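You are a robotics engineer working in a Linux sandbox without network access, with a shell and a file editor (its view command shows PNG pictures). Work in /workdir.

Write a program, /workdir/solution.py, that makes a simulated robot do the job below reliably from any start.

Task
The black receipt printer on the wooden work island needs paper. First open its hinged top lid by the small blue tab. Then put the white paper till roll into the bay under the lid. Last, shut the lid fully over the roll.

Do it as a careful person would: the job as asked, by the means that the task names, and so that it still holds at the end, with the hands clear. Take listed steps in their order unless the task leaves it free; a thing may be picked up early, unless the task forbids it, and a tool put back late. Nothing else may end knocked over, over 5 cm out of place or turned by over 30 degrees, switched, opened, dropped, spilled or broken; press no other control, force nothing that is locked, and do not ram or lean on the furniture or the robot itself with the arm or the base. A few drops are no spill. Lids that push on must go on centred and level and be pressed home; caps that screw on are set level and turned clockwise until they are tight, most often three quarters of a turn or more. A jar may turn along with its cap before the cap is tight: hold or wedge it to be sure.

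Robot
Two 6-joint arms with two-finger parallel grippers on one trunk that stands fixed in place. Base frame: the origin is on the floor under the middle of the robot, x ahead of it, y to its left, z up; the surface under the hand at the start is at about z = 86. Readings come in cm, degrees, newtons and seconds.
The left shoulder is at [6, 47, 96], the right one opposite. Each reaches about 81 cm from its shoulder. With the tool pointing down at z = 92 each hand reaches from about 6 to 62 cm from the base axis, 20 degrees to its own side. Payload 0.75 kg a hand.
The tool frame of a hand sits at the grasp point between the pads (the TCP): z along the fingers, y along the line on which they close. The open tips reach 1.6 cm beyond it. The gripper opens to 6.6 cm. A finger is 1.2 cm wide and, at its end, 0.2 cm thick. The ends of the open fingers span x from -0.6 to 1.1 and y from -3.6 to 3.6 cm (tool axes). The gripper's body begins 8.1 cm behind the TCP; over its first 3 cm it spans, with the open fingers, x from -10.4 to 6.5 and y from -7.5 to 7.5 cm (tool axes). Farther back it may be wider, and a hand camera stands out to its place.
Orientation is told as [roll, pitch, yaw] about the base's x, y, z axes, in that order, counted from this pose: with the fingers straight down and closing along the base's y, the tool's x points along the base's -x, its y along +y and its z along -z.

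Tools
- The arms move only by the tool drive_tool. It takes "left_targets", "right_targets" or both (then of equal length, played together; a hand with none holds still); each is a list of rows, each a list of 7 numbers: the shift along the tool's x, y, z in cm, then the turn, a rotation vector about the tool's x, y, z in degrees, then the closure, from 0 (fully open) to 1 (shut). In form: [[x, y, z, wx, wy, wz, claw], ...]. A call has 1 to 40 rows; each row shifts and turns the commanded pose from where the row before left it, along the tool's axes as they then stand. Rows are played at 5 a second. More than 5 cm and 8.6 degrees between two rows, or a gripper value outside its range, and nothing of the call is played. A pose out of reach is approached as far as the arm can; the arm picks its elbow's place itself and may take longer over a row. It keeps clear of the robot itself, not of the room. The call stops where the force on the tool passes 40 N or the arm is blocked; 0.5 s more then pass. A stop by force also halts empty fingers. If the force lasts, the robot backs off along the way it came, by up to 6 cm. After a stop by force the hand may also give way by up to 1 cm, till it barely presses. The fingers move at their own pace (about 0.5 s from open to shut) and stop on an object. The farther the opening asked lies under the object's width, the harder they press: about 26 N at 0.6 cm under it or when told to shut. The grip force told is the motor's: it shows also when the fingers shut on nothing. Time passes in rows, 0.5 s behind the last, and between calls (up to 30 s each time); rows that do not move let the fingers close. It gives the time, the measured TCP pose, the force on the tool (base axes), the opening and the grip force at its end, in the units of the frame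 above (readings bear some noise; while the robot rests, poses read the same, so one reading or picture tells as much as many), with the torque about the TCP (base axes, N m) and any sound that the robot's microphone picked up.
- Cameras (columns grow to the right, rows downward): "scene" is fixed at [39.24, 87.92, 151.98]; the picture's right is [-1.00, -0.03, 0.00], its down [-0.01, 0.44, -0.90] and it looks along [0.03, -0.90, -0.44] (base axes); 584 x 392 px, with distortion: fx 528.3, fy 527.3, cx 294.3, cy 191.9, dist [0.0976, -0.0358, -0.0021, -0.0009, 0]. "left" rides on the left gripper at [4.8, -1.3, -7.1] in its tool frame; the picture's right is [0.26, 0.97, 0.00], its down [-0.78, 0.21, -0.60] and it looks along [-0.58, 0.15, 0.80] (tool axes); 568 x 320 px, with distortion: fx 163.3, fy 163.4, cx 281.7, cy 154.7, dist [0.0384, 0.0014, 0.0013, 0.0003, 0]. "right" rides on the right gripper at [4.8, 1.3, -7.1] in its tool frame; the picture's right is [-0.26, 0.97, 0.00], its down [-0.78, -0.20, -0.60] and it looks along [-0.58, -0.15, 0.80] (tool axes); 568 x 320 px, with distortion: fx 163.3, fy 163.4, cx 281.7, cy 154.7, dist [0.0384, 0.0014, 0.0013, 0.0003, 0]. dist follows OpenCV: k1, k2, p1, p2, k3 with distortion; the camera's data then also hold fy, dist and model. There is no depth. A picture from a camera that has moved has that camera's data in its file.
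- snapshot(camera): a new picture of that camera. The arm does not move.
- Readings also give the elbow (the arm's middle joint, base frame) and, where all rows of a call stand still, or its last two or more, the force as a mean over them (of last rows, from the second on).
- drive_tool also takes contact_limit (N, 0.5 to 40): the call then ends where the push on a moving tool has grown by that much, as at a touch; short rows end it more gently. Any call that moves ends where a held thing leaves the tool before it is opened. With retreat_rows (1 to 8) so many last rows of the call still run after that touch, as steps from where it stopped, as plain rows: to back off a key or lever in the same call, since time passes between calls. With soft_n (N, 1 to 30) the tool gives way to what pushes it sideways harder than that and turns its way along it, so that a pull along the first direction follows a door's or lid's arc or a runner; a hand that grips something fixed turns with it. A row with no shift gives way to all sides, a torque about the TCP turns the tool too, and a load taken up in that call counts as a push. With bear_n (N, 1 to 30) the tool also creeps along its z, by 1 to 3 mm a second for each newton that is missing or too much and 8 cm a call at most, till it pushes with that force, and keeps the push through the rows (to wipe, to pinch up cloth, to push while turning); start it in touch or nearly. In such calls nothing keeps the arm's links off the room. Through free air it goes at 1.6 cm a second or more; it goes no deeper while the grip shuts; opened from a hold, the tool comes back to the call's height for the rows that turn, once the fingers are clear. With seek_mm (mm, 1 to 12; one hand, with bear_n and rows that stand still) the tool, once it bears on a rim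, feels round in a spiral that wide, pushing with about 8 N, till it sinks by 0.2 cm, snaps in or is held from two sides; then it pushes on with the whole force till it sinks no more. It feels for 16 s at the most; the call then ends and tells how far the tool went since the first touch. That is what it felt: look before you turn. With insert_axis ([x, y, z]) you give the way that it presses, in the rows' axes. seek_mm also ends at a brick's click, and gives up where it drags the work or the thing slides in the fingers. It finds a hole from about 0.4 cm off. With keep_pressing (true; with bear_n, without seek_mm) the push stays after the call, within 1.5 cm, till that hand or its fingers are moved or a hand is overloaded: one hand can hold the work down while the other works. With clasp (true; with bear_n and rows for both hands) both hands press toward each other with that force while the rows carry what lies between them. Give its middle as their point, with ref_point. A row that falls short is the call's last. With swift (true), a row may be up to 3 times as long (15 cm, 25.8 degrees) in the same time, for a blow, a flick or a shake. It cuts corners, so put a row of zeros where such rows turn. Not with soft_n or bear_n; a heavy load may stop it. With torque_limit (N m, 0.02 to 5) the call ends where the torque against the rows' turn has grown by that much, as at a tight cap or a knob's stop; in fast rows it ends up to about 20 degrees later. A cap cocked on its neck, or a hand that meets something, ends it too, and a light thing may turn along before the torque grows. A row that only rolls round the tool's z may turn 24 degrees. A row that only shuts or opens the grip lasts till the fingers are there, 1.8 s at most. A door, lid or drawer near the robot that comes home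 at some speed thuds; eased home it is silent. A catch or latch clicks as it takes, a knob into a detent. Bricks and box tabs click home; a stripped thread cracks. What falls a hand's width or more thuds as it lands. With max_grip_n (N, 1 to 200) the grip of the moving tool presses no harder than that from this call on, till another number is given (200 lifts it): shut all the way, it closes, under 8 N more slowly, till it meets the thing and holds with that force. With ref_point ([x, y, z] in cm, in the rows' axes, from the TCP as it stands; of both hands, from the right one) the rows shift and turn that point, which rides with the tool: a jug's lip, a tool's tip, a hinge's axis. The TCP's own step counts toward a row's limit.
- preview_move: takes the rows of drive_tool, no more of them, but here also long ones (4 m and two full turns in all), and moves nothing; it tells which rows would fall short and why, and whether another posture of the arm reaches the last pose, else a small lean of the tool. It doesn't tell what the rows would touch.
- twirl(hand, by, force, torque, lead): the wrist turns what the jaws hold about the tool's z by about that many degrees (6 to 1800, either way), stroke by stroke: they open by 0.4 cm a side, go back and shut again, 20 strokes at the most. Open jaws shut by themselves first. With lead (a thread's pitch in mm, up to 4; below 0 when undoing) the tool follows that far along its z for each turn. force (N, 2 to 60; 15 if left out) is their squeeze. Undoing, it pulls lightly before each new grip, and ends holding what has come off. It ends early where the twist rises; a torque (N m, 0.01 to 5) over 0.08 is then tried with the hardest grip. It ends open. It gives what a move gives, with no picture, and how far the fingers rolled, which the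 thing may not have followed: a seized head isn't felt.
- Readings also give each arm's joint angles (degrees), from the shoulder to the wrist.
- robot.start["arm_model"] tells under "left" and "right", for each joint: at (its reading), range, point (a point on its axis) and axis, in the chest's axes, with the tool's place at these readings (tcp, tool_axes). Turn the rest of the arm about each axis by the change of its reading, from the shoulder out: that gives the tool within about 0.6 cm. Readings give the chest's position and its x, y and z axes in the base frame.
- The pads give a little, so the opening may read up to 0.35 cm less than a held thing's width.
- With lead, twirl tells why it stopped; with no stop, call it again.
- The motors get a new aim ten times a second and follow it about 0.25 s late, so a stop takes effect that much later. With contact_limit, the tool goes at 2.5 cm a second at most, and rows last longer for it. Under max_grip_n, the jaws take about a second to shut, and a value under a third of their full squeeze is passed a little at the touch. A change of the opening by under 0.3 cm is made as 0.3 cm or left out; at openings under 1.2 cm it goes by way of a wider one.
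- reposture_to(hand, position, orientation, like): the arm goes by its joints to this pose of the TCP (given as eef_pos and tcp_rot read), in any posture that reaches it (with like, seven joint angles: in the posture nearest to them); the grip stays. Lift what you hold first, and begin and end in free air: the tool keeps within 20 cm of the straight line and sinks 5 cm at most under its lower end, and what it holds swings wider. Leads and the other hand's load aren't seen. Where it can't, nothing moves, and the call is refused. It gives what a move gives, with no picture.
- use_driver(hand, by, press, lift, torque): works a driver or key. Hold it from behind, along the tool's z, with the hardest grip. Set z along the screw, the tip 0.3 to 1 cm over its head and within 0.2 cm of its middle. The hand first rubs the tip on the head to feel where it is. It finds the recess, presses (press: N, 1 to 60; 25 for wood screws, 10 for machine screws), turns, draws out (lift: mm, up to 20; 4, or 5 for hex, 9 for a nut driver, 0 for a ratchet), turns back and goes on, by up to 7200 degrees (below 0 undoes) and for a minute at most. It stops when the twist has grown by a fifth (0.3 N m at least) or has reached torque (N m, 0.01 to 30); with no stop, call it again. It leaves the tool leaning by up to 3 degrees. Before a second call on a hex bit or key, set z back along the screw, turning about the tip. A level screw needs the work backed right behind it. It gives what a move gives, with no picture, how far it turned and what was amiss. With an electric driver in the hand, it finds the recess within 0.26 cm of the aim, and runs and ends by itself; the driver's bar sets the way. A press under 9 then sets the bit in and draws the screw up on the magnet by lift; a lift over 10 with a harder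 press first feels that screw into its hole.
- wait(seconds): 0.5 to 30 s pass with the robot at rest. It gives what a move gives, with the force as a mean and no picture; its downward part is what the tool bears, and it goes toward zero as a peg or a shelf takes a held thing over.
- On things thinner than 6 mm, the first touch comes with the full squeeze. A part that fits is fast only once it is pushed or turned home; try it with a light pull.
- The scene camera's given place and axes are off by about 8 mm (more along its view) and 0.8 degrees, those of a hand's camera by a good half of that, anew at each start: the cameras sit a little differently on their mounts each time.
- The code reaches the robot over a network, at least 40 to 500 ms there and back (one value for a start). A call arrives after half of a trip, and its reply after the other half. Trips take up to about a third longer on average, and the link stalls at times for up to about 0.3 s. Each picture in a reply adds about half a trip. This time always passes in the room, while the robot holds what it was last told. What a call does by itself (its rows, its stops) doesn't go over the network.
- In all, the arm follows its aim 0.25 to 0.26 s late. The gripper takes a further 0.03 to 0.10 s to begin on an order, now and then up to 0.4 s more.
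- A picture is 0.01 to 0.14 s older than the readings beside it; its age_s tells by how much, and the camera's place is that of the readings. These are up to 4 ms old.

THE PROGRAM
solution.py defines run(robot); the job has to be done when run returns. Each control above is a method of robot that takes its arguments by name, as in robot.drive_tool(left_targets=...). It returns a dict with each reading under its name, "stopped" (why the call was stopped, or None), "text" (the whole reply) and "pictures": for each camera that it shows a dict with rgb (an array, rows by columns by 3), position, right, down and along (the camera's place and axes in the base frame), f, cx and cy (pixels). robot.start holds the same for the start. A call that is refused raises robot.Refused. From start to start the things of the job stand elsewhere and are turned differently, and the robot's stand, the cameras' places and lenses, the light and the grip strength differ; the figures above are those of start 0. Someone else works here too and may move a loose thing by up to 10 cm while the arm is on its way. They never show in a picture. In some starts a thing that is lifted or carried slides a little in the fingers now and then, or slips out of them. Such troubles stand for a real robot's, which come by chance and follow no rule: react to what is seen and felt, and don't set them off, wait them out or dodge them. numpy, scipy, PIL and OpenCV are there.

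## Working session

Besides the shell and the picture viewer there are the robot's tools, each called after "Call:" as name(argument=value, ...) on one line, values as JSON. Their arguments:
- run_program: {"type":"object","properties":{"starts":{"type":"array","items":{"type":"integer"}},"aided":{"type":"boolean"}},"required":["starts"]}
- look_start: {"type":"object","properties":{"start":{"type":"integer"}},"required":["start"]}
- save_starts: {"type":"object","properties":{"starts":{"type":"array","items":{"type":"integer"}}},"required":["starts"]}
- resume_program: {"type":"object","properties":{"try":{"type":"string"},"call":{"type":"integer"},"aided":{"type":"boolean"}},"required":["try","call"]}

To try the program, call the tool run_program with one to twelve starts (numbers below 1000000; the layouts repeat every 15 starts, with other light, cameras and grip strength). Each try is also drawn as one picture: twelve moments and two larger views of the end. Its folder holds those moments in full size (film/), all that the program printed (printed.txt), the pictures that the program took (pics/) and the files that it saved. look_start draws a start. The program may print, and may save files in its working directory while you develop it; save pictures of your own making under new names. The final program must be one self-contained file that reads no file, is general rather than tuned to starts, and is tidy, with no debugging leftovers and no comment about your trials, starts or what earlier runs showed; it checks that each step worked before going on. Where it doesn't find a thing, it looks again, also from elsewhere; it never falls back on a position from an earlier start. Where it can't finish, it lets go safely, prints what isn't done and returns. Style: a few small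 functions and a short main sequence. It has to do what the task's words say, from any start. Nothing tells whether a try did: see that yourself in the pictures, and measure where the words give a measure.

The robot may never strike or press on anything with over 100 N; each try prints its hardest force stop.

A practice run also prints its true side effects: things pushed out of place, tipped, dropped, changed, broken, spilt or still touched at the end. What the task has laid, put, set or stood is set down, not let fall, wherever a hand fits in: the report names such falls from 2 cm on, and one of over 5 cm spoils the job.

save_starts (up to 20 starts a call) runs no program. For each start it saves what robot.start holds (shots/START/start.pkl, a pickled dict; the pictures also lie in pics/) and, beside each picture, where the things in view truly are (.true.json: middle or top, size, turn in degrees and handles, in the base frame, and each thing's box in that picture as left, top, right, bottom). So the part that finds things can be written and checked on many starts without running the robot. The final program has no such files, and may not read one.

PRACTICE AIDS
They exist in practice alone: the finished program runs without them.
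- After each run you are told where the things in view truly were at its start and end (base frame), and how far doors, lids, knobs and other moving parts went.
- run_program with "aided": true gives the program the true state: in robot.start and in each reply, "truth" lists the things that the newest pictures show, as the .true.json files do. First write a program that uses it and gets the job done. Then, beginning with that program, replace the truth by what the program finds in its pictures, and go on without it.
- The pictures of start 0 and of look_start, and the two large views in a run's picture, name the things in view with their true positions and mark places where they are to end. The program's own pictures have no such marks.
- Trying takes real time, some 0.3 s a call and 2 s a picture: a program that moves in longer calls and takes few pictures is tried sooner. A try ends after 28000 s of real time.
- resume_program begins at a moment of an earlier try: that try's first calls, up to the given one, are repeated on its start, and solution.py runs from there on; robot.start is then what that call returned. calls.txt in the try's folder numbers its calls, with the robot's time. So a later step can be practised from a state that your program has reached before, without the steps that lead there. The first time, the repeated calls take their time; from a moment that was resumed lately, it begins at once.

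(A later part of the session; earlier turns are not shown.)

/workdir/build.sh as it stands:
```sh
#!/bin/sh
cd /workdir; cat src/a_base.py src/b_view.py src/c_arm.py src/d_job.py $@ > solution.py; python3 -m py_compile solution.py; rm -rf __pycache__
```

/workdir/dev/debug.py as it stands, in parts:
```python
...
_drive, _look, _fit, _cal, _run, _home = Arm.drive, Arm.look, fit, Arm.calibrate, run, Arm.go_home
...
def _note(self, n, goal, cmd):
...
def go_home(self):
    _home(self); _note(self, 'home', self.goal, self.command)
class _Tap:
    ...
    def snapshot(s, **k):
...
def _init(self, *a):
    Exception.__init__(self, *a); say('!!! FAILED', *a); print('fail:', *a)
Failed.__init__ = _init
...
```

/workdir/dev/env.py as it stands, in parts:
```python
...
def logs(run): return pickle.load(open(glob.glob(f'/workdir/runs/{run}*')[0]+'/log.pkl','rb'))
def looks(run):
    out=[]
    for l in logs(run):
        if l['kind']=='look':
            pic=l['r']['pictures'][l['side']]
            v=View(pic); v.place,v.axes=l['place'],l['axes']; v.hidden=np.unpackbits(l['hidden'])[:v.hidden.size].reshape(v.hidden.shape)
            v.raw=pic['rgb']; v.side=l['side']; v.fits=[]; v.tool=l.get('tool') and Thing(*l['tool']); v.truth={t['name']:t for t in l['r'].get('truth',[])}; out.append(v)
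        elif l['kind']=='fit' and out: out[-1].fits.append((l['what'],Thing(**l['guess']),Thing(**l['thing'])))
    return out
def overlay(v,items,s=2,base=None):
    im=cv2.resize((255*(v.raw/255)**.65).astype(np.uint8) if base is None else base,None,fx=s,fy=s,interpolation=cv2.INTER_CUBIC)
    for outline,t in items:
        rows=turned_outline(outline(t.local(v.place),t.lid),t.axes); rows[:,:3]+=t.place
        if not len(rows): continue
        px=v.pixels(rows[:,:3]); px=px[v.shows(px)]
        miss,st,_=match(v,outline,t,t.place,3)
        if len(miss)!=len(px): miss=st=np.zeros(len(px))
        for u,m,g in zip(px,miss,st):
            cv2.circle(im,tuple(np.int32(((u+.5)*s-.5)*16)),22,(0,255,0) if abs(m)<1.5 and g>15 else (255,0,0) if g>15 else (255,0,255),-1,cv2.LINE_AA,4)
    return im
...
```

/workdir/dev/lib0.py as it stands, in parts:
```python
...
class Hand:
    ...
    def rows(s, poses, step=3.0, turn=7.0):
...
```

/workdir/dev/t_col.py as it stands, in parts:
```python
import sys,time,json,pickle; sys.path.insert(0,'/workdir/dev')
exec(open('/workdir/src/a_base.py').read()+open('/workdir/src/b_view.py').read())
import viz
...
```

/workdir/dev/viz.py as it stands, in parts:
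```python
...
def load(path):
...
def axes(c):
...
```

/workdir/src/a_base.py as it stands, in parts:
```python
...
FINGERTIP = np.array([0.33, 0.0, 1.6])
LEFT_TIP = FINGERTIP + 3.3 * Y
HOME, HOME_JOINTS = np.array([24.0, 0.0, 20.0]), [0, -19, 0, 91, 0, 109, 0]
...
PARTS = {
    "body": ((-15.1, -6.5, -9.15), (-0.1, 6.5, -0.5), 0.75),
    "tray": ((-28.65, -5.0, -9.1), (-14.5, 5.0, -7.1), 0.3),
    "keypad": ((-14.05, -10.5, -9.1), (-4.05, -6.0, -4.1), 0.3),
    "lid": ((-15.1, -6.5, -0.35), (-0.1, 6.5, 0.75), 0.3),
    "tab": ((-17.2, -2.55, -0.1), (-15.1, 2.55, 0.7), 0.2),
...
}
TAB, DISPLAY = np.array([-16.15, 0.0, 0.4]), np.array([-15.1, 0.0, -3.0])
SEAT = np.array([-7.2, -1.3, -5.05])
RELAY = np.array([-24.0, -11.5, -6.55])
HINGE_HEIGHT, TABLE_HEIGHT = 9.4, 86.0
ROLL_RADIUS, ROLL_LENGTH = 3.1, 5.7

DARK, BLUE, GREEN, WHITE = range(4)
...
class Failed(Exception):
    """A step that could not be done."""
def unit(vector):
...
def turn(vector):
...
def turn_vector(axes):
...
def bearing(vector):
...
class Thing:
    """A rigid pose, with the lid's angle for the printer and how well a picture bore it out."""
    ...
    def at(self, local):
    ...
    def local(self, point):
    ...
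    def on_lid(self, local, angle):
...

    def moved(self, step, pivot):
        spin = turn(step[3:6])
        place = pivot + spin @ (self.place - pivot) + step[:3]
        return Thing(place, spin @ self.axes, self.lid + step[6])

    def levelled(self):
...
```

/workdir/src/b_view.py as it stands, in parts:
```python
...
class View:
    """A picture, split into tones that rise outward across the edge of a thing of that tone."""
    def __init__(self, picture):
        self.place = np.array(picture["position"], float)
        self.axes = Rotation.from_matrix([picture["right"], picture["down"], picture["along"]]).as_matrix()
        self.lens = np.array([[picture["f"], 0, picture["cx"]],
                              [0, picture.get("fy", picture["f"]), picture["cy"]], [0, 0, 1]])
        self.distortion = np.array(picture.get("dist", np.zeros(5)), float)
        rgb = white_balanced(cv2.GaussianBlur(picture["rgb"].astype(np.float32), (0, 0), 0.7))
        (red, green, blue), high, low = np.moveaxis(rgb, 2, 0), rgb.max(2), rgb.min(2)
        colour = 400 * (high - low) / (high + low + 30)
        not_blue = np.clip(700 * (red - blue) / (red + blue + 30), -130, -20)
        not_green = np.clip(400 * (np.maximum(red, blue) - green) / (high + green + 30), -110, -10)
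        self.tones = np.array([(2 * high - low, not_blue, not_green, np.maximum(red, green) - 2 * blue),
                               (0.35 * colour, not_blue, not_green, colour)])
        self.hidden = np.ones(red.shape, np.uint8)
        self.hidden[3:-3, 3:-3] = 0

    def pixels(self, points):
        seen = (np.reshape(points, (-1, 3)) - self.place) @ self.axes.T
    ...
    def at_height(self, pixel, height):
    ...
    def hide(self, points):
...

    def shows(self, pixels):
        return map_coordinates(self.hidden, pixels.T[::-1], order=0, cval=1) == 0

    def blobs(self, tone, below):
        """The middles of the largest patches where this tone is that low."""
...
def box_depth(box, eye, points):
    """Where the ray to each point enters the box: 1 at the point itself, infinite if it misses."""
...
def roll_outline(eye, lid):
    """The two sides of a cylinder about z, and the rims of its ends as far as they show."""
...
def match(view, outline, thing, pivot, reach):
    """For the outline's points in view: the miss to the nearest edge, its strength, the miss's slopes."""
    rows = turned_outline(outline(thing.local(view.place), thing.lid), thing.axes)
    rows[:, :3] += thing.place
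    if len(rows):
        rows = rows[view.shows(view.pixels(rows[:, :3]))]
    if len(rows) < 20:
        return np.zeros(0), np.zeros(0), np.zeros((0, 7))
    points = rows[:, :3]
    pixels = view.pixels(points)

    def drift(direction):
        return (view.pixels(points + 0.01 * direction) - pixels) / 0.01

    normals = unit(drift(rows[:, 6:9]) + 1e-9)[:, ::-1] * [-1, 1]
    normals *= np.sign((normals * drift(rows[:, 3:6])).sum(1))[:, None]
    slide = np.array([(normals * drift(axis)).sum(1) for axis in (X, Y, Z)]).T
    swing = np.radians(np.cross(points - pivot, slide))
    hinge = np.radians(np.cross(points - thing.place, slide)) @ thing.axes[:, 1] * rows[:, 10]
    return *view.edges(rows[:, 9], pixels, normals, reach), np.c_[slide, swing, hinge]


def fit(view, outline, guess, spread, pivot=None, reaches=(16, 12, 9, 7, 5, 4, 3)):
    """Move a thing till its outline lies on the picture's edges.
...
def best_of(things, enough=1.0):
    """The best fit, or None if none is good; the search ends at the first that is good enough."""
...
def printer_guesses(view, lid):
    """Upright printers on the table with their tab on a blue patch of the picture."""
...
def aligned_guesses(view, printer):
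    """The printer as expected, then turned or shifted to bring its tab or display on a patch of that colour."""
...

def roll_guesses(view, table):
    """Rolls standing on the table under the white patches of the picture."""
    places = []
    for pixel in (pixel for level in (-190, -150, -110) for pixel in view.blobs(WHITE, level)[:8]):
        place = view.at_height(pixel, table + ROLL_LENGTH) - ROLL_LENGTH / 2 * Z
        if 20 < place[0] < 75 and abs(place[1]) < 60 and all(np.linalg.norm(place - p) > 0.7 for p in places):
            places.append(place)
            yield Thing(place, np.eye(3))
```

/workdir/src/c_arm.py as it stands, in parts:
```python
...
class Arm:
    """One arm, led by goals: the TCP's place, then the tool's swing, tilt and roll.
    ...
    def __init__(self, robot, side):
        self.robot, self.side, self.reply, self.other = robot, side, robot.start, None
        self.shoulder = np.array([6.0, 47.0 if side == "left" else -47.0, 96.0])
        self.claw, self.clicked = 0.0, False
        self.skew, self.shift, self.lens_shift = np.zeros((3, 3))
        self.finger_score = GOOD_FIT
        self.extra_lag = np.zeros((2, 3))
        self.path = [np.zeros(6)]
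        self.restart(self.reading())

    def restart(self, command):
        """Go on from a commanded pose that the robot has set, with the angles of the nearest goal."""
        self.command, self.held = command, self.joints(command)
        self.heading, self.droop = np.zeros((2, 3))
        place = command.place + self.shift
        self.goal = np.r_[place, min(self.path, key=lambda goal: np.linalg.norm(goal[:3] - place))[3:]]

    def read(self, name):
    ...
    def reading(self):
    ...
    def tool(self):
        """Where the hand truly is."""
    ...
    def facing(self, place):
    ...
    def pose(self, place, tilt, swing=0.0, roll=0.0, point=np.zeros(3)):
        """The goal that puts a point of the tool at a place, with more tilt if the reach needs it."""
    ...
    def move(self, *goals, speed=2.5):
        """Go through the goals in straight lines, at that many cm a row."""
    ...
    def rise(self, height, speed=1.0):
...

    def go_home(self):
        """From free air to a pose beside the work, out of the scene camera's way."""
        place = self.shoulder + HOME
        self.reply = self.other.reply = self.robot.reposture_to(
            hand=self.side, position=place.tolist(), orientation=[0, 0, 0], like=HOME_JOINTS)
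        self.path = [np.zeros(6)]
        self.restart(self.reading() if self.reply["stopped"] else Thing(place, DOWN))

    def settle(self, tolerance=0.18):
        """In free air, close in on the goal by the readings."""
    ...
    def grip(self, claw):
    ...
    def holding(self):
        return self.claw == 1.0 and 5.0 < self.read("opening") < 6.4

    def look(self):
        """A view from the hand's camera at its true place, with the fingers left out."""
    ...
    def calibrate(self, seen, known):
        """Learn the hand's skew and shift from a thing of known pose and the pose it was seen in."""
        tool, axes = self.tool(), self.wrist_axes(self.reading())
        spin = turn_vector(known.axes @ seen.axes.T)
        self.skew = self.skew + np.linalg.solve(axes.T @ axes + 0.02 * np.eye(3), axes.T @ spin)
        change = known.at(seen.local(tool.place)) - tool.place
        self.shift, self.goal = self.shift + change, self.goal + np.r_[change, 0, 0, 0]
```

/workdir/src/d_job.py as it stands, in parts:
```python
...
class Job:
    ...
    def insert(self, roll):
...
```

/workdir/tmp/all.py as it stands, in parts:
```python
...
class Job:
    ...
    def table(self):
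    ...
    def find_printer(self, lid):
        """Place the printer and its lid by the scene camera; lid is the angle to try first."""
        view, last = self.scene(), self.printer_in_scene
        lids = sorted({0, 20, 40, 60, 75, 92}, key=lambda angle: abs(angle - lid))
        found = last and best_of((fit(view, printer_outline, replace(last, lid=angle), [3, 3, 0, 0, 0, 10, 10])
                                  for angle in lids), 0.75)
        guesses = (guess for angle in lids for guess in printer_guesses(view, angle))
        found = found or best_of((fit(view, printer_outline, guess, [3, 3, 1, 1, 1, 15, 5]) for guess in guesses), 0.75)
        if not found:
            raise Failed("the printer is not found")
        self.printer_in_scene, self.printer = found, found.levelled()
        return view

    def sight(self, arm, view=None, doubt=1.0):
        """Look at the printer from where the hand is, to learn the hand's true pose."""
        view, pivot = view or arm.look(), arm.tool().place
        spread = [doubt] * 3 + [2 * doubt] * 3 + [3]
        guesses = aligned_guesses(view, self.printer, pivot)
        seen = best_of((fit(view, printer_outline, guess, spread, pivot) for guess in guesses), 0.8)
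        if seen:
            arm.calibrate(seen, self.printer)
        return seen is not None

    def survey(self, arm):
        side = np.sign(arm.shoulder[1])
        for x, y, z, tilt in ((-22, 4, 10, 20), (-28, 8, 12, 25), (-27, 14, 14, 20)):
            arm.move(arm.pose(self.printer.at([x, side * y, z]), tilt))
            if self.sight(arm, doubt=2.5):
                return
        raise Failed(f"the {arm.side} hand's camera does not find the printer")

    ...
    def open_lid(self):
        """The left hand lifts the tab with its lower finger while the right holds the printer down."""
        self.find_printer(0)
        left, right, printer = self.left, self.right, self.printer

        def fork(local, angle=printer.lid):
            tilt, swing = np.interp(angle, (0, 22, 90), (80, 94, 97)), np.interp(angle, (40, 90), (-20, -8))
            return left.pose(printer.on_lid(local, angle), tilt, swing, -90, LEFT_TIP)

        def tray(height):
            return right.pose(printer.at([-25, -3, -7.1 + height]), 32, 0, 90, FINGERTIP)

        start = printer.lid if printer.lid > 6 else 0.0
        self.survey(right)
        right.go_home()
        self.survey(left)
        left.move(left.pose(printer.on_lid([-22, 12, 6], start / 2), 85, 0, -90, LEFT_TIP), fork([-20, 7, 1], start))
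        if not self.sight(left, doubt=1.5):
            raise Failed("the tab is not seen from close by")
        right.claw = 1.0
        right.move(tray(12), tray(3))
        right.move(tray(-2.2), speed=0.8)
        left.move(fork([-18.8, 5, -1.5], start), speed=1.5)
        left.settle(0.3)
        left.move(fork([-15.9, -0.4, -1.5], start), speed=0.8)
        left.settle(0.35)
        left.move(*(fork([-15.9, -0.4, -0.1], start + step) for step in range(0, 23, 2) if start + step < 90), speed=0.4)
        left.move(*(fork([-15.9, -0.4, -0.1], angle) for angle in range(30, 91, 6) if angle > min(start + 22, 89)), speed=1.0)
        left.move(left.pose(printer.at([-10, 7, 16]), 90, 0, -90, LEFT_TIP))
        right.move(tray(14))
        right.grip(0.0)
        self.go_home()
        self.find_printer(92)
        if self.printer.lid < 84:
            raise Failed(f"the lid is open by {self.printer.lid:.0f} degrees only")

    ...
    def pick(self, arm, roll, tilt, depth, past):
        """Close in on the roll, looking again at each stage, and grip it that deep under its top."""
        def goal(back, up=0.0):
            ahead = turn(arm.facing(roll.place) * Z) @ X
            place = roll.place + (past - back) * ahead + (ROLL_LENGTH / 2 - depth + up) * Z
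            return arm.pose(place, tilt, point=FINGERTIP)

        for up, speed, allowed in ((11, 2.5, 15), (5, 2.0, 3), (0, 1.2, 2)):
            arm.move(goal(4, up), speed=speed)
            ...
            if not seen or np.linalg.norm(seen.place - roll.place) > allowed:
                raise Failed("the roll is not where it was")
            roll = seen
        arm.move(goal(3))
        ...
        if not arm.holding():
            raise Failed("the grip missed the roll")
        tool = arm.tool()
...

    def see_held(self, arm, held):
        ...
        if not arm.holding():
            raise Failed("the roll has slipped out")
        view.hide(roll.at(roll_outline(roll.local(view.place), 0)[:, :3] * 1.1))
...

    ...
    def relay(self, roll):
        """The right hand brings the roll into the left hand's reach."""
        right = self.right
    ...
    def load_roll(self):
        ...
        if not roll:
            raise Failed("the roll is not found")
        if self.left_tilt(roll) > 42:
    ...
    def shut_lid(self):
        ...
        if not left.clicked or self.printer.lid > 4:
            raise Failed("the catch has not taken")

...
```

View /workdir/tmp/m.png

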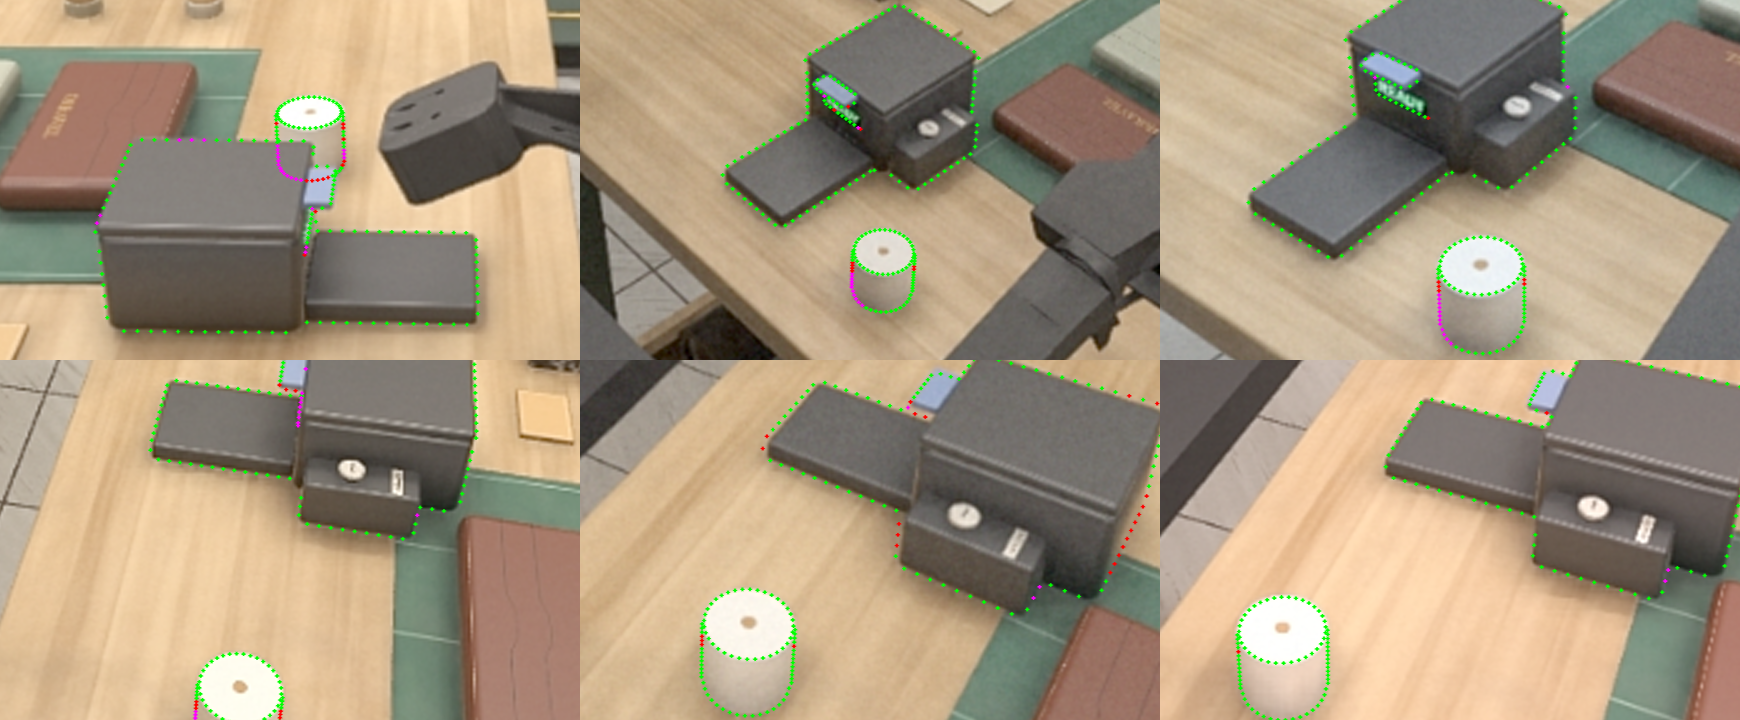

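```bash
cd /workdir && cat > tmp/q.py <<'E'
import sys; sys.path.insert(0,'dev')
from env import *
for run in ('012_start1','014_start1'):
  for l in logs(run):
    if l['kind']=='drive' and 5<l['r'][l['side']+'_opening']<6.4 or l['kind']=='drive' and l['r']['stopped']:
        r=l['r']; s=l['side']; print(run,s,r['t'],l['goal'].round(1),r[s+'_eef_pos'],r[s+'_opening'],r[s+'_grasp_force'],[x for x in r['text'].split('\n') if not x.startswith(('t:','left','right','chest'))])
E
python3 tmp/q.py | cut -c1-260
```

```text
012_start1 left 45.0 [ 50.4   5.  105.4 -17.6  85.  -90. ] [50.46, 5.68, 97.31] 6.61 0.1 ['stops so far: 1', 'stopped in row 3 (left hand): the arm was blocked (hand on something outside); the commanded pose is now the measured one']
012_start1 left 48.1 [ 64.3   4.9 114.3   0.   85.  -90. ] [50.86, 5.47, 97.37] 6.61 0.1 ['stops so far: 2, the hardest at 40 N', 'stopped in row 12 (left hand): the force on the tool passed its limit at 40 N (the readings are from after the stop); the command
012_start1 left 51.3 [ 54.4  12.4 114.4   0.   85.  -90. ] [52.28, 7.99, 97.64] 6.61 0.0 ['stops so far: 3, the hardest at 40 N', 'stopped in row 12 (left hand): the force on the tool passed its limit at 40 N (the readings are from after the stop); the command
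012_start1 right 86.8 [ 46.7 -21.4  90.5   0.   20.    0. ] [47.09, -19.36, 90.38] 6.07 22.2 ['stops so far: 3, the hardest at 40 N']
012_start1 right 88.4 [ 46.7 -21.4  91.7   0.   20.    0. ] [47.08, -19.31, 93.98] 6.07 22.4 ['stops so far: 3, the hardest at 40 N']
012_start1 right 92.4 [41.4 -7.  91.7  0.  20.   0. ] [42.0, -5.41, 91.87] 6.07 21.3 ['stops so far: 3, the hardest at 40 N']
012_start1 right 93.4 [41.4 -7.  91.5  0.  20.   0. ] [42.05, -5.3, 91.82] 6.07 22.7 ['stops so far: 3, the hardest at 40 N']
012_start1 right 95.3 [41.4 -7.  90.2  0.  20.   0. ] [41.9, -5.33, 90.43] 6.07 21.9 ['stops so far: 3, the hardest at 40 N']
012_start1 left 128.6 [41.6 -7.  92.1  0.  28.5  0. ] [41.83, -5.97, 90.94] 6.05 21.8 ['stops so far: 3, the hardest at 40 N']
012_start1 left 130.5 [41.6 -7.  95.6  0.  28.5  0. ] [41.84, -6.1, 94.1] 6.05 21.9 ['stops so far: 3, the hardest at 40 N']
012_start1 left 133.5 [ 43.5   3.1 101.3 -12.7  28.5   0. ] [43.69, 4.07, 100.09] 6.05 22.2 ['stops so far: 3, the hardest at 40 N']
012_start1 left 137.4 [ 57.5   3.3 101.2 -12.7  36.    0. ] [56.72, 3.04, 100.2] 6.03 22.3 ['stops so far: 3, the hardest at 40 N']
012_start1 left 138.4 [ 57.5   3.3 101.2 -12.7  36.    0. ] [57.71, 3.95, 100.05] 6.03 22.0 ['stops so far: 3, the hardest at 40 N']
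012_start1 left 139.4 [ 57.5   3.3 101.2 -12.7  36.    0. ] [57.86, 3.94, 100.08] 6.03 21.6 ['stops so far: 3, the hardest at 40 N']
012_start1 left 140.6 [ 57.5   3.3 101.2 -12.7  36.    0. ] [57.97, 4.43, 99.99] 6.03 22.3 ['stops so far: 3, the hardest at 40 N']
012_start1 left 141.8 [ 57.5   3.3 101.2 -12.7  36.    0. ] [58.11, 4.34, 100.15] 6.03 22.0 ['stops so far: 3, the hardest at 40 N']
012_start1 left 144.5 [ 57.6   3.2  96.7 -12.7  32.5   0. ] [58.11, 4.04, 96.97] 6.03 22.5 ['stops so far: 3, the hardest at 40 N']
012_start1 left 145.9 [ 57.6   3.2  96.7 -12.7  32.5   0. ] [57.69, 4.28, 96.94] 6.03 22.3 ['heard: click', 'stops so far: 3, the hardest at 40 N']
012_start1 left 147.1 [ 57.6   3.2  96.7 -12.7  32.5   0. ] [57.69, 4.27, 96.94] 6.03 22.1 ['stops so far: 3, the hardest at 40 N']
012_start1 left 148.1 [ 57.6   3.2  96.7 -12.7  32.5   0. ] [57.7, 4.2, 96.91] 6.03 22.0 ['heard: click', 'stops so far: 3, the hardest at 40 N']
012_start1 left 149.2 [ 57.6   3.2  96.7 -12.7  32.5   0. ] [57.71, 4.21, 96.9] 6.03 22.3 ['stops so far: 3, the hardest at 40 N']
012_start1 left 151.7 [ 57.7   3.1  93.7 -12.7  29.5   0. ] [58.17, 3.37, 96.46] 6.03 21.9 ['stops so far: 3, the hardest at 40 N']
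012_start1 left 153.5 [ 57.7   3.1  92.4 -12.7  29.5   0. ] [58.17, 3.21, 96.31] 6.03 21.7 ['stops so far: 4, the hardest at 40 N', 'stopped in row 6 (left hand): the force on the tool passed its limit at 40 N (the readings are from after the stop); the comman
012_start1 left 167.0 [ 51.1  16.2  93.2 -24.3  85.    0. ] [52.31, 18.02, 93.53] 6.61 0.1 ['stops so far: 5, the hardest at 40 N', 'stopped in row 2 (left hand): the force on the tool passed its limit at 40 N (the readings are from after the stop); the comman
014_start1 right 81.5 [ 46.7 -21.4  90.3   0.   20.    0. ] [47.09, -19.13, 90.33] 6.05 21.8 []
014_start1 right 83.0 [ 46.7 -21.4  91.5   0.   20.    0. ] [47.27, -19.32, 91.37] 6.05 21.2 []
014_start1 right 86.8 [41.  -6.4 91.5  0.  20.   0. ] [41.49, -4.34, 91.45] 6.05 22.4 []
014_start1 right 88.4 [41.2 -6.5 91.3  0.  20.   0. ] [41.67, -4.38, 91.38] 6.05 22.2 []
014_start1 right 90.4 [41.2 -6.5 90.   0.  20.   0. ] [41.61, -4.49, 90.29] 6.05 21.9 []
014_start1 left 114.5 [41.  -7.3 91.3  0.  28.   0. ] [41.57, -5.37, 91.09] 6.03 21.6 []
014_start1 left 116.4 [41.  -7.3 94.8  0.  28.   0. ] [41.62, -5.02, 93.89] 6.08 0.1 []
014_start1 left 117.6 [ 43.5   3.2 101.4 -13.8  28.    0. ] [41.68, -5.03, 94.18] 0.0 16.5 ['stopped in row 1 (left hand): the held thing left the tool; the commanded pose is now the measured one']
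```

```bash
cd /workdir && python3 - <<'E'
p='src/b_view.py'; s=open(p).read()
s=s.replace('''        self.hidden[3:-3, 3:-3] = 0
''','''        self.hidden[3:-3, 3:-3] = 0
        self.screens = []
''')
s=s.replace('''    def shows(self, pixels):
        return map_coordinates(self.hidden, pixels.T[::-1], order=0, cval=1) == 0
''','''    def behind(self, printer):
        """From now on, leave out what the printer's walls and lid cover."""
        lid = Thing(printer.place, printer.axes @ turn(printer.lid * Y))
        self.screens = [(printer, box) for box in (*WALLS, PARTS["keypad"])] + [(lid, PARTS["lid"])]
        return self

    def shows(self, points):
        free = map_coordinates(self.hidden, self.pixels(points).T[::-1], order=0, cval=1) == 0
        for frame, box in self.screens:
            free &= box_depth(box, frame.local(self.place), frame.local(points)) > 1
        return free
''')
s=s.replace("rows = rows[view.shows(view.pixels(rows[:, :3]))]","rows = rows[view.shows(rows[:, :3])]")
old=s[s.index("def roll_guesses"):]
new='''def roll_guesses(view, table):
    """Rolls on the table under the white patches of the picture, standing and then lying."""
    places = []
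    for pixel in (pixel for level in (-190, -150, -110) for pixel in view.blobs(WHITE, level)[:8]):
        place = view.at_height(pixel, table + ROLL_LENGTH) - ROLL_LENGTH / 2 * Z
        if 20 < place[0] < 75 and abs(place[1]) < 60 and all(np.linalg.norm(place - p) > 0.7 for p in places):
            places.append(place)
            yield Thing(place, np.eye(3))
    for place, heading in product(places, range(0, 180, 30)):
        yield Thing(place + 0.1 * unit(view.place - place) / unit(view.place - place)[2], turn(heading * Z) @ turn(90 * Y))


def standing(roll):
    return abs(roll.axes[2, 2]) > 0.7

'''
s=s.replace(old,new)
open(p,'w').write(s)
p='src/a_base.py'; s=open(p).read()
s=s.replace('''TAB, DISPLAY =''','''WALLS = (((-15.1, -6.5, -9.15), (-13.6, 6.5, -0.5)), ((-1.6, -6.5, -9.15), (-0.1, 6.5, -0.5)),
         ((-15.1, 5.0, -9.15), (-0.1, 6.5, -0.5)), ((-15.1, -6.5, -9.15), (-0.1, -5.0, -0.5)))
TAB, DISPLAY =''')
s=s.replace('''SEAT = np.array([-7.2, -1.3, -5.05])
RELAY = np.array([-24.0, -11.5, -6.55])
''','''BAY, RELAY = np.array([-7.6, 0.0, -5.0]), np.array([-24.0, -11.5, -6.5])
''')
open(p,'w').write(s)
p='src/c_arm.py'; s=open(p).read()
s=s.replace("self.held","self.resting")
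s=s.replace("self.claw, self.clicked = 0.0, False","self.claw, self.clicked, self.load = 0.0, False, None")
s=s.replace('''return self.claw == 1.0 and 5.0 < self.read("opening") < 6.4''','''return 5.0 < self.read("opening") < 6.4 and self.read("grasp_force") > 3''')
s=s.replace('''        change = known.at(seen.local(tool.place)) - tool.place
        self.shift,''','''        self.shift,''')
s=s.replace('''        spin = turn_vector(known.axes @ seen.axes.T)
''','''        spin, change = turn_vector(known.axes @ seen.axes.T), known.at(seen.local(tool.place)) - tool.place
        if np.linalg.norm(self.shift + change) > 6:
            raise Failed("the printer is not where it was")
''')
open(p,'w').write(s)
s=open('dev/env.py').read()
s=s.replace("px=v.pixels(rows[:,:3]); px=px[v.shows(px)]","px=v.pixels(rows[:,:3])[v.shows(rows[:,:3])]")
open('dev/env.py','w').write(s)
E
cat > src/d_job.py <<'E'
# ---------------------------------------------------------------- the job

class Job:
    def __init__(self, robot):
        self.robot = robot
        self.left, self.right = Arm(robot, "left"), Arm(robot, "right")
        self.left.other, self.right.other = self.right, self.left
        self.printer = self.printer_as_seen = None

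    # Finding things

    def scene(self):
        return View(self.robot.snapshot(camera="scene")["pictures"]["scene"])

    def overviews(self):
        """The scene camera's view, then those of the hands from above the table."""
        yield self.scene()
        for arm in (self.left, self.right):
            arm.move(arm.pose(arm.shoulder * [1, 0.45, 1] + [28, 0, 22], 10))
            view = arm.look()
            arm.go_home()
            yield view

    def find_printer(self, lid):
        """Place the printer and its lid, with both hands at home; lid is the angle to try first."""
        lids, last = sorted((0, 20, 40, 60, 75, 92), key=lambda angle: abs(angle - lid)), self.printer_as_seen
        for view in self.overviews():
            found = last and best_of((fit(view, printer_outline, replace(last, lid=angle), [3, 3, 0, 0, 0, 10, 10])
                                      for angle in lids), 0.8)
            for angle in lids:
                found = found or best_of((fit(view, printer_outline, guess, [3, 3, 1, 1, 1, 15, 5])
                                          for guess in printer_guesses(view, angle)), 0.8)
            if found:
                self.printer_as_seen, self.printer = found, found.levelled()
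                return view
        raise Failed("the printer is not found")

    def sight(self, arm, doubt=1.0, view=None):
        """Look at the printer from where the hand is, to learn the hand's true pose."""
        view, pivot = view or arm.look(), arm.tool().place
        spread = [doubt] * 3 + [2 * doubt] * 3 + [3]
        guesses = aligned_guesses(view, self.printer)
        seen = best_of((fit(view, printer_outline, guess, spread, pivot) for guess in guesses), 0.88)
        if seen:
            arm.calibrate(best_of([seen, fit(view, printer_outline, seen, spread, pivot)]), self.printer)
        return seen is not None

    def survey(self, arm):
        side = np.sign(arm.shoulder[1])
        for x, y, z, tilt in ((-22, 4, 10, 20), (-28, 8, 12, 25), (-27, 14, 14, 20)):
            arm.move(arm.pose(self.printer.at([x, side * y, z]), tilt))
            if self.sight(arm, 2.5):
                return
        raise Failed(f"the {arm.side} hand's camera does not find the printer")

    def see_roll(self, view, expected=None):
        view.behind(self.printer)
        guesses = chain([expected] if expected else [], roll_guesses(view, self.printer.place[2] - HINGE_HEIGHT))
        return best_of((fit(view, roll_outline, guess, [2, 2, 1, 0, 0, 0 if standing(guess) else 20, 0])
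                        for guess in guesses), 0.78)

    def look_for_roll(self, arm, spot):
        """Look at a spot from above and a little short of it."""
        short = spot - 9 * turn(arm.facing(spot) * Z) @ X
        arm.move(arm.pose(np.r_[short[:2], self.printer.place[2] + 8], 24))
        view = arm.look()
        self.sight(arm, 1.5, view)
        return self.see_roll(arm.look())

    def find_roll(self, view):
        """The roll as a hand sees it: where the scene camera suggests, else in and around the printer."""
        hint = self.see_roll(view)
        spots = [self.printer.at(spot) for spot in (BAY, RELAY, (-18, -24, 0), (-22, 8, 0), (-28, -32, 0), (-8, -18, 0))]
        for spot in ([hint.place] if hint else []) + spots:
            arm = min((self.left, self.right), key=lambda arm: np.linalg.norm(spot - arm.shoulder))
            arm.other.go_home()
            roll = self.look_for_roll(arm, spot)
            if roll:
                return roll
        raise Failed("the roll is not found")

    def in_bay(self, roll):
        return roll is not None and np.all(abs(self.printer.local(roll.place) - BAY) < [4.5, 3.5, 1.5])

    # Opening

    def open_lid(self):
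        """The left hand lifts the tab with its lower finger while the right holds the printer down."""
        self.find_printer(0)
        if self.printer.lid < WIDE_OPEN:
            self.survey(self.right)
            self.right.go_home()
            self.survey(self.left)
            self.lift_tab(self.printer.lid if self.printer.lid > 6 else 0.0)
            self.go_home()
            self.find_printer(92)
        if self.printer.lid < WIDE_OPEN:
            raise Failed(f"the lid is open by {self.printer.lid:.0f} degrees only")

    def fork(self, local, angle):
        """The left hand on its side, with the lower fingertip at a point that turns with the lid."""
        tilt, swing = np.interp(angle, (0, 22, 90), (80, 94, 97)), np.interp(angle, (40, 90), (-20, -8))
        return self.left.pose(self.printer.on_lid(local, angle), tilt, swing, -90, LEFT_TIP)

    def over_tray(self, height):
        return self.right.pose(self.printer.at([-25, -3, PARTS["tray"][1][2] + height]), 32, 0, 90, FINGERTIP)

    def lift_tab(self, start):
        left, right = self.left, self.right
        left.move(left.pose(self.printer.on_lid([-22, 12, 6], start / 2), 85, 0, -90, LEFT_TIP),
                  self.fork([-20, 7, 1], start))
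        if not self.sight(left, 1.5):
            raise Failed("the tab is not seen from close by")
        right.claw = 1.0
        right.move(self.over_tray(12), self.over_tray(3))
        right.move(self.over_tray(-2.2), speed=0.8)
        left.move(self.fork([-18.8, 5, -1.5], start), speed=1.5)
        left.settle(0.3)
        left.move(self.fork([-15.9, -0.4, -1.5], start), speed=0.8)
        left.settle(0.35)
        arc = [self.fork([-15.9, -0.4, -0.1], angle) for angle in np.linspace(start, 90, 31)]
        left.move(*arc[:8], speed=0.45)
        left.move(*arc[8:], speed=1.0)
        left.move(left.pose(self.printer.at([-10, 7, 16]), 90, 0, -90, LEFT_TIP))
        right.move(self.over_tray(14))
        right.grip(0.0)

    # Loading

    def load_roll(self):
        view = self.find_printer(92)
        if self.printer.lid < WIDE_OPEN - 4:
            self.open_lid()
        roll = self.find_roll(view)
        if not self.in_bay(roll):
            if self.grip_goal(self.left, roll, 26)[4] > 42:
                roll = self.relay(roll)
            self.insert(roll)
            if not self.in_bay(self.look_for_roll(self.left, self.printer.at(BAY))):
                raise Failed("the roll is not seen in the bay")
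        self.go_home()

    def grip_goal(self, arm, roll, tilt, back=0.0, up=0.0):
        """The hand around the roll. The left takes a standing roll high up, to get it down into the bay."""
        swing, above = 0.0, 1.15 if arm is self.left else -0.15
        if not standing(roll):
            across = bearing(roll.axes[:, 2]) - arm.facing(roll.place)
            swing = (across + 45) % 90 - 45
            above = 1.0 if (across + 45) % 180 > 90 else -0.5
        ahead = turn((arm.facing(roll.place) + swing) * Z) @ X
        return arm.pose(roll.place + (0.4 - back) * ahead + (above + up) * Z, tilt, swing, point=FINGERTIP)

    def pick(self, arm, roll, tilt):
        """Close in on the roll, looking again at each stage, and grip it."""
        clear = 0.0 if standing(roll) else 4.2
        for up, speed, allowed in ((10, 2.5, 6), (5, 2.0, 3), (clear, 1.2, 2)):
            arm.move(self.grip_goal(arm, roll, tilt, 4, up), speed=speed)
            arm.settle(0.2 + up - clear)
            seen = self.see_roll(arm.look(), roll)
            if not seen or np.linalg.norm(seen.place - roll.place) > allowed or standing(seen) != standing(roll):
                raise Failed("the roll is not where it was")
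            roll = seen
        arm.move(self.grip_goal(arm, roll, tilt, 3 if standing(roll) else 0, clear))
        arm.settle()
        arm.move(self.grip_goal(arm, roll, tilt), speed=0.5)
        arm.settle(0.3)
        arm.grip(1.0)
        arm.load = arm.tool().holds(roll)
        if not arm.holding():
            raise Failed("the grip missed the roll")

    def see_load(self, arm):
        """See how the roll now sits in the fingers. Gives the view with the roll left out."""
        if not arm.holding():
            raise Failed("the roll has slipped out")
        view, guess = arm.look(), arm.tool().carries(arm.load)
        roll = best_of([fit(view, roll_outline, guess, [0.7, 0.7, 0.7, 5, 5, 5, 0])]) or guess
        arm.load = arm.tool().holds(roll)
        view.hide(roll.at(1.1 * roll_outline(roll.local(view.place), 0)[:, :3]))
        return view

    def set_down(self, arm, goal):
        arm.move(goal + np.r_[Z, 0, 0, 0], speed=0.8)
        arm.rise(-1.3, speed=0.3)
        arm.grip(0.0)
        arm.rise(9)

    def put_at_relay(self, arm):
        """Carry the roll at its height to the spot that both hands reach, and set it down there."""
        roll, tilt = arm.tool().carries(arm.load), arm.goal[4]
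        spot = self.printer.at(RELAY + (0 if standing(roll) else 0.2) * Z)
        arm.move(arm.pose(np.r_[spot[:2], roll.place[2]], tilt, point=arm.load.place), speed=1.2)
        self.see_load(arm)
        roll = replace(arm.tool().carries(arm.load), place=spot)
        self.set_down(arm, arm.pose(spot, tilt, point=arm.load.place))
        return roll

    def relay(self, roll):
        """The right hand brings the roll into the left hand's reach."""
        self.left.go_home()
        self.pick(self.right, roll, 20)
        self.right.rise(1.2 if self.printer.local(roll.place)[1] < -9 else 3.5, speed=0.6)
        self.put_at_relay(self.right)
        self.right.go_home()
        roll = self.look_for_roll(self.left, self.printer.at(RELAY))
        if not roll:
            raise Failed("the roll is not where it was put")
        return roll

    def insert(self, roll):
        """The left hand takes the roll over the tray and lowers it into the bay."""
        left, printer = self.left, self.printer
        seat = printer.at(BAY + ([0.4, -1.3, 0] if standing(roll) else [0.2, -0.4, 0.2]))
        swing = bearing(printer.axes[:, 0]) - 52 - left.facing(seat)
        tilt = max(left.pose(seat + 1.15 * Z, 26, swing, point=FINGERTIP)[4], self.grip_goal(left, roll, 26)[4])

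        def carry(place):
            return left.pose(place, tilt, swing, point=left.load.place)

        self.right.go_home()
        self.pick(left, roll, tilt)
        left.rise(3.5, speed=0.8)
        left.move(carry(printer.at([-21.5, -1.3, 3.8])), speed=1.2)
        self.sight(left, 0.7, self.see_load(left))
        left.move(carry(seat + 8.6 * Z), speed=1.2)
        left.settle()
        self.sight(left, 0.3, self.see_load(left))
        left.move(carry(seat + 4 * Z), speed=0.8)
        left.settle()
        self.see_load(left)
        self.set_down(left, carry(seat))

    # Shutting

    def shut_lid(self):
        self.find_printer(92)
        if self.printer.lid > HALF_OPEN:
            self.tip_lid()
            self.find_printer(48)
        if self.printer.lid > HALF_OPEN:
            raise Failed("the lid has not come forward")
        self.press_lid()
        self.find_printer(0)
        if not self.left.clicked or self.printer.lid > 5:
            raise Failed("the catch has not taken")

    def tip_lid(self):
        """One finger of the left hand reaches behind the lid and draws it forward."""
        left, printer = self.left, self.printer

        def hook(angle, y, lift):
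            place = printer.on_lid([-10.5, y, lift], angle)
            return left.pose(place, 85, bearing(printer.axes[:, 0]) - 55 - left.facing(place), 0, LEFT_TIP)

        left.move(left.pose(printer.at([-14, 13, 12]), 45, -25))
        self.sight(left)
        left.move(hook(printer.lid, 12.5, -2.3))
        left.settle(0.3)
        self.sight(left)
        left.move(hook(printer.lid, 4.6, 3.2), speed=1.0)
        left.move(*(hook(angle, 4.6, 2.1) for angle in np.linspace(printer.lid - 5, 48, 6)), speed=1.0)
        left.move(hook(48, 4.6, 3.0), hook(48, 15, -2.0), speed=1.5)
        left.go_home()

    def press_lid(self):
        """The left hand's shut fingers push the lid down till the catch clicks."""
        left, printer = self.left, self.printer

        def push(angle, lift):
            share = angle / 50
            place = printer.on_lid([-13.8 + 1.3 * share, 1.5 + 1.5 * share, lift], angle)
            return left.pose(place, 35 + 20 * share, -15 * share, 0, FINGERTIP)

        start = max(printer.lid, 0) + 3
        left.move(left.pose(printer.at([-20, 12, 14]), 28))
        self.sight(left)
        left.claw, left.clicked = 1.0, False
        left.move(left.pose(printer.on_lid([-12.5, 12, 7], start), 55, -15, 0, FINGERTIP), push(start, 5))
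        left.move(*(push(angle, 1.2) for angle in np.linspace(start, 0, 6)), speed=1.0)
        for lift in np.arange(0.5, -5, -0.7):
            if not left.clicked:
                left.move(push(0, lift), speed=0.35)
        left.move(push(0, 9))
        left.grip(0.0)
        left.go_home()

    # Trying again

    def go_home(self):
        self.right.go_home()
        self.left.go_home()

    def withdraw(self, arm):
        """Take a hand out of whatever it was doing; a roll that it holds is put on the table."""
        if arm.holding():
            roll = self.printer.local(arm.tool().carries(arm.load).place)
            arm.rise(max(0.0, 3.8 - roll[2]) if arm is self.left else 2.5)
            if roll[0] > -20 and abs(roll[1]) < 9:
                arm.move(arm.goal + np.r_[(-21.5 - roll[0]) * self.printer.axes[:, 0], 0, 0, 0], speed=1.2)
            self.put_at_relay(arm)
        arm.move(arm.goal - np.r_[7 * arm.tool().axes[:, 2], 0, 0, 0], speed=1.0)
        arm.rise(max(0.0, TABLE_HEIGHT + 20 - arm.goal[2]), speed=2.0)
        arm.grip(0.0)

    def clear_up(self):
        for arm in (self.left, self.right):
            for action in (self.withdraw, Arm.go_home):
                try:
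                    if not arm.at_home():
                        action(arm)
                except (Failed, self.robot.Refused) as failure:
                    print(f"While clearing up: {failure}")

    def attempt(self, step, tries):
        for _ in range(tries):
            try:
                step()
                return True
            except (Failed, self.robot.Refused) as failure:
                print(f"{step.__name__}: {failure}")
                self.clear_up()
        return False


def run(robot):
    job = Job(robot)
    if not job.attempt(job.open_lid, 4):
        print("Not done: the lid is not open, and the roll is not loaded.")
    elif not job.attempt(job.load_roll, 8):
        print("Not done: the roll is not in the bay, and the lid is not shut.")
    elif not job.attempt(job.shut_lid, 4):
        print("Not done: the roll is in the bay, but the lid is not shut.")
    else:
        print("The roll is in the bay and the lid is shut.")
E
python3 - <<'E'
p='/workdir/src/a_base.py'; s=open(p).read()
s=s.replace('''    def moved(self, step, pivot):''','''    def holds(self, other):
        """Another thing's pose in this one's frame."""
        return Thing(self.local(other.place), self.axes.T @ other.axes)

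    def carries(self, other):
        """The pose of a thing that is given in this one's frame."""
        return Thing(self.at(other.place), self.axes @ other.axes)

    def moved(self, step, pivot):''')
s=s.replace("ROLL_RADIUS, ROLL_LENGTH =","WIDE_OPEN, HALF_OPEN = 85, 62\nROLL_RADIUS, ROLL_LENGTH =")
open(p,'w').write(s)
p='/workdir/src/c_arm.py'; s=open(p).read()
s=s.replace('''    def go_home(self):
        """From free air to a pose beside the work, out of the scene camera's way."""
        place = self.shoulder + HOME
''','''    def at_home(self):
        return np.linalg.norm(self.reading().place - self.shoulder - HOME) < 3

    def go_home(self):
        """From free air to a pose beside the work, out of the scene camera's way."""
        if self.at_home():
            return
        place = self.shoulder + HOME
''')
open(p,'w').write(s)
p='/workdir/src/b_view.py'; s=open(p).read()
s=s.replace("Thing(place + 0.1 * unit(view.place - place) / unit(view.place - place)[2], turn(heading * Z) @ turn(90 * Y))","Thing(place, turn(heading * Z) @ turn(90 * Y))")
open(p,'w').write(s)
p='/workdir/dev/debug.py'; s=open(p).read()
s=s.replace("    _home(self); _note(self, 'home', self.goal, self.command)","    h = self.at_home(); _home(self)\n    if not h: _note(self, 'home', self.goal, self.command)")
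s=s.replace("; print('fail:', *a)","")
open(p,'w').write(s)
E
./build.sh dev/debug.py
```

```text
(no output)
```

Call:
run_program(starts=[1,5,13], aided=true)

```text
start 1: the program ran to its end; ended at 197 s after 101 calls; force stops 0; side effects: none; picture: runs/015_start1/film.png
truly, at the start (base frame, cm): receipt printer lid middle [57.6, 5.9, 95.5], turned to -0.0 degrees (shut 0.0, open 95.0); till roll middle [46.8, -20.0, 88.8], turned -84.0 degrees
truly, at the end (base frame, cm): receipt printer lid middle [57.6, 6.1, 95.5], turned to -0.0 degrees (shut 0.0, open 95.0); till roll middle [58.4, 4.3, 90.3], turned -67.0 degrees; receipt roll bay top [58.1, 6.1, 87.5], turned -92.0 degrees
truly, parts that move: receipt printer lid turns from 0 (shut) to 95 (open) degrees: -0 at the start, -0 to 92.2 on the way, -0 at the end; receipt print button slides from 0 (shut) to 3 (open) mm: -0 at the start, -0 to -0 on the way, -0 at the end; maker stamp slides from 0 (shut) to 16 (open) mm: -0 at the start, -0 to -0 on the way, -0 at the end
The roll is in the bay and the lid is shut.

start 5: the program ran to its end; ended at 213 s after 92 calls; force stops 0; side effects: none; picture: runs/015_start5/film.png
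truly, at the start (base frame, cm): receipt printer lid middle [62.6, 5.9, 95.5], turned to -0.0 degrees (shut 0.0, open 95.0); till roll middle [47.8, -19.8, 88.8], turned 70.0 degrees
truly, at the end (base frame, cm): receipt printer lid middle [63.5, 5.2, 95.5], turned to -0.0 degrees (shut 0.0, open 95.0); till roll middle [64.1, 3.6, 90.3], turned 77.0 degrees; receipt roll bay top [63.9, 5.1, 87.5], turned -100.0 degrees
truly, parts that move: receipt printer lid turns from 0 (shut) to 95 (open) degrees: -0 at the start, -0 to 95 on the way, -0 at the end; receipt print button slides from 0 (shut) to 3 (open) mm: -0 at the start, -0 to -0 on the way, -0 at the end; maker stamp slides from 0 (shut) to 16 (open) mm: -0 at the start, -0 to -0 on the way, -0 at the end
The roll is in the bay and the lid is shut.

start 13: the program ran to its end; ended at 155 s after 77 calls; force stops 0; side effects: none; picture: runs/015_start13/film.png
truly, at the start (base frame, cm): receipt printer lid middle [57.6, 5.9, 95.5], turned to -0.0 degrees (shut 0.0, open 95.0); till roll middle [38.1, -11.4, 88.8], turned 3.0 degrees
truly, at the end (base frame, cm): receipt printer lid middle [57.6, 6.0, 95.5], turned to -0.0 degrees (shut 0.0, open 95.0); till roll middle [59.0, 4.7, 90.3], turned 11.0 degrees; receipt roll bay top [58.0, 6.0, 87.5], turned -91.0 degrees
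truly, parts that move: receipt printer lid turns from 0 (shut) to 95 (open) degrees: -0 at the start, -0 to 94.3 on the way, -0 at the end; receipt print button slides from 0 (shut) to 3 (open) mm: -0 at the start, -0 to -0 on the way, -0 at the end; maker stamp slides from 0 (shut) to 16 (open) mm: -0 at the start, -0 to -0 on the way, -0 at the end
The roll is in the bay and the lid is shut.
```

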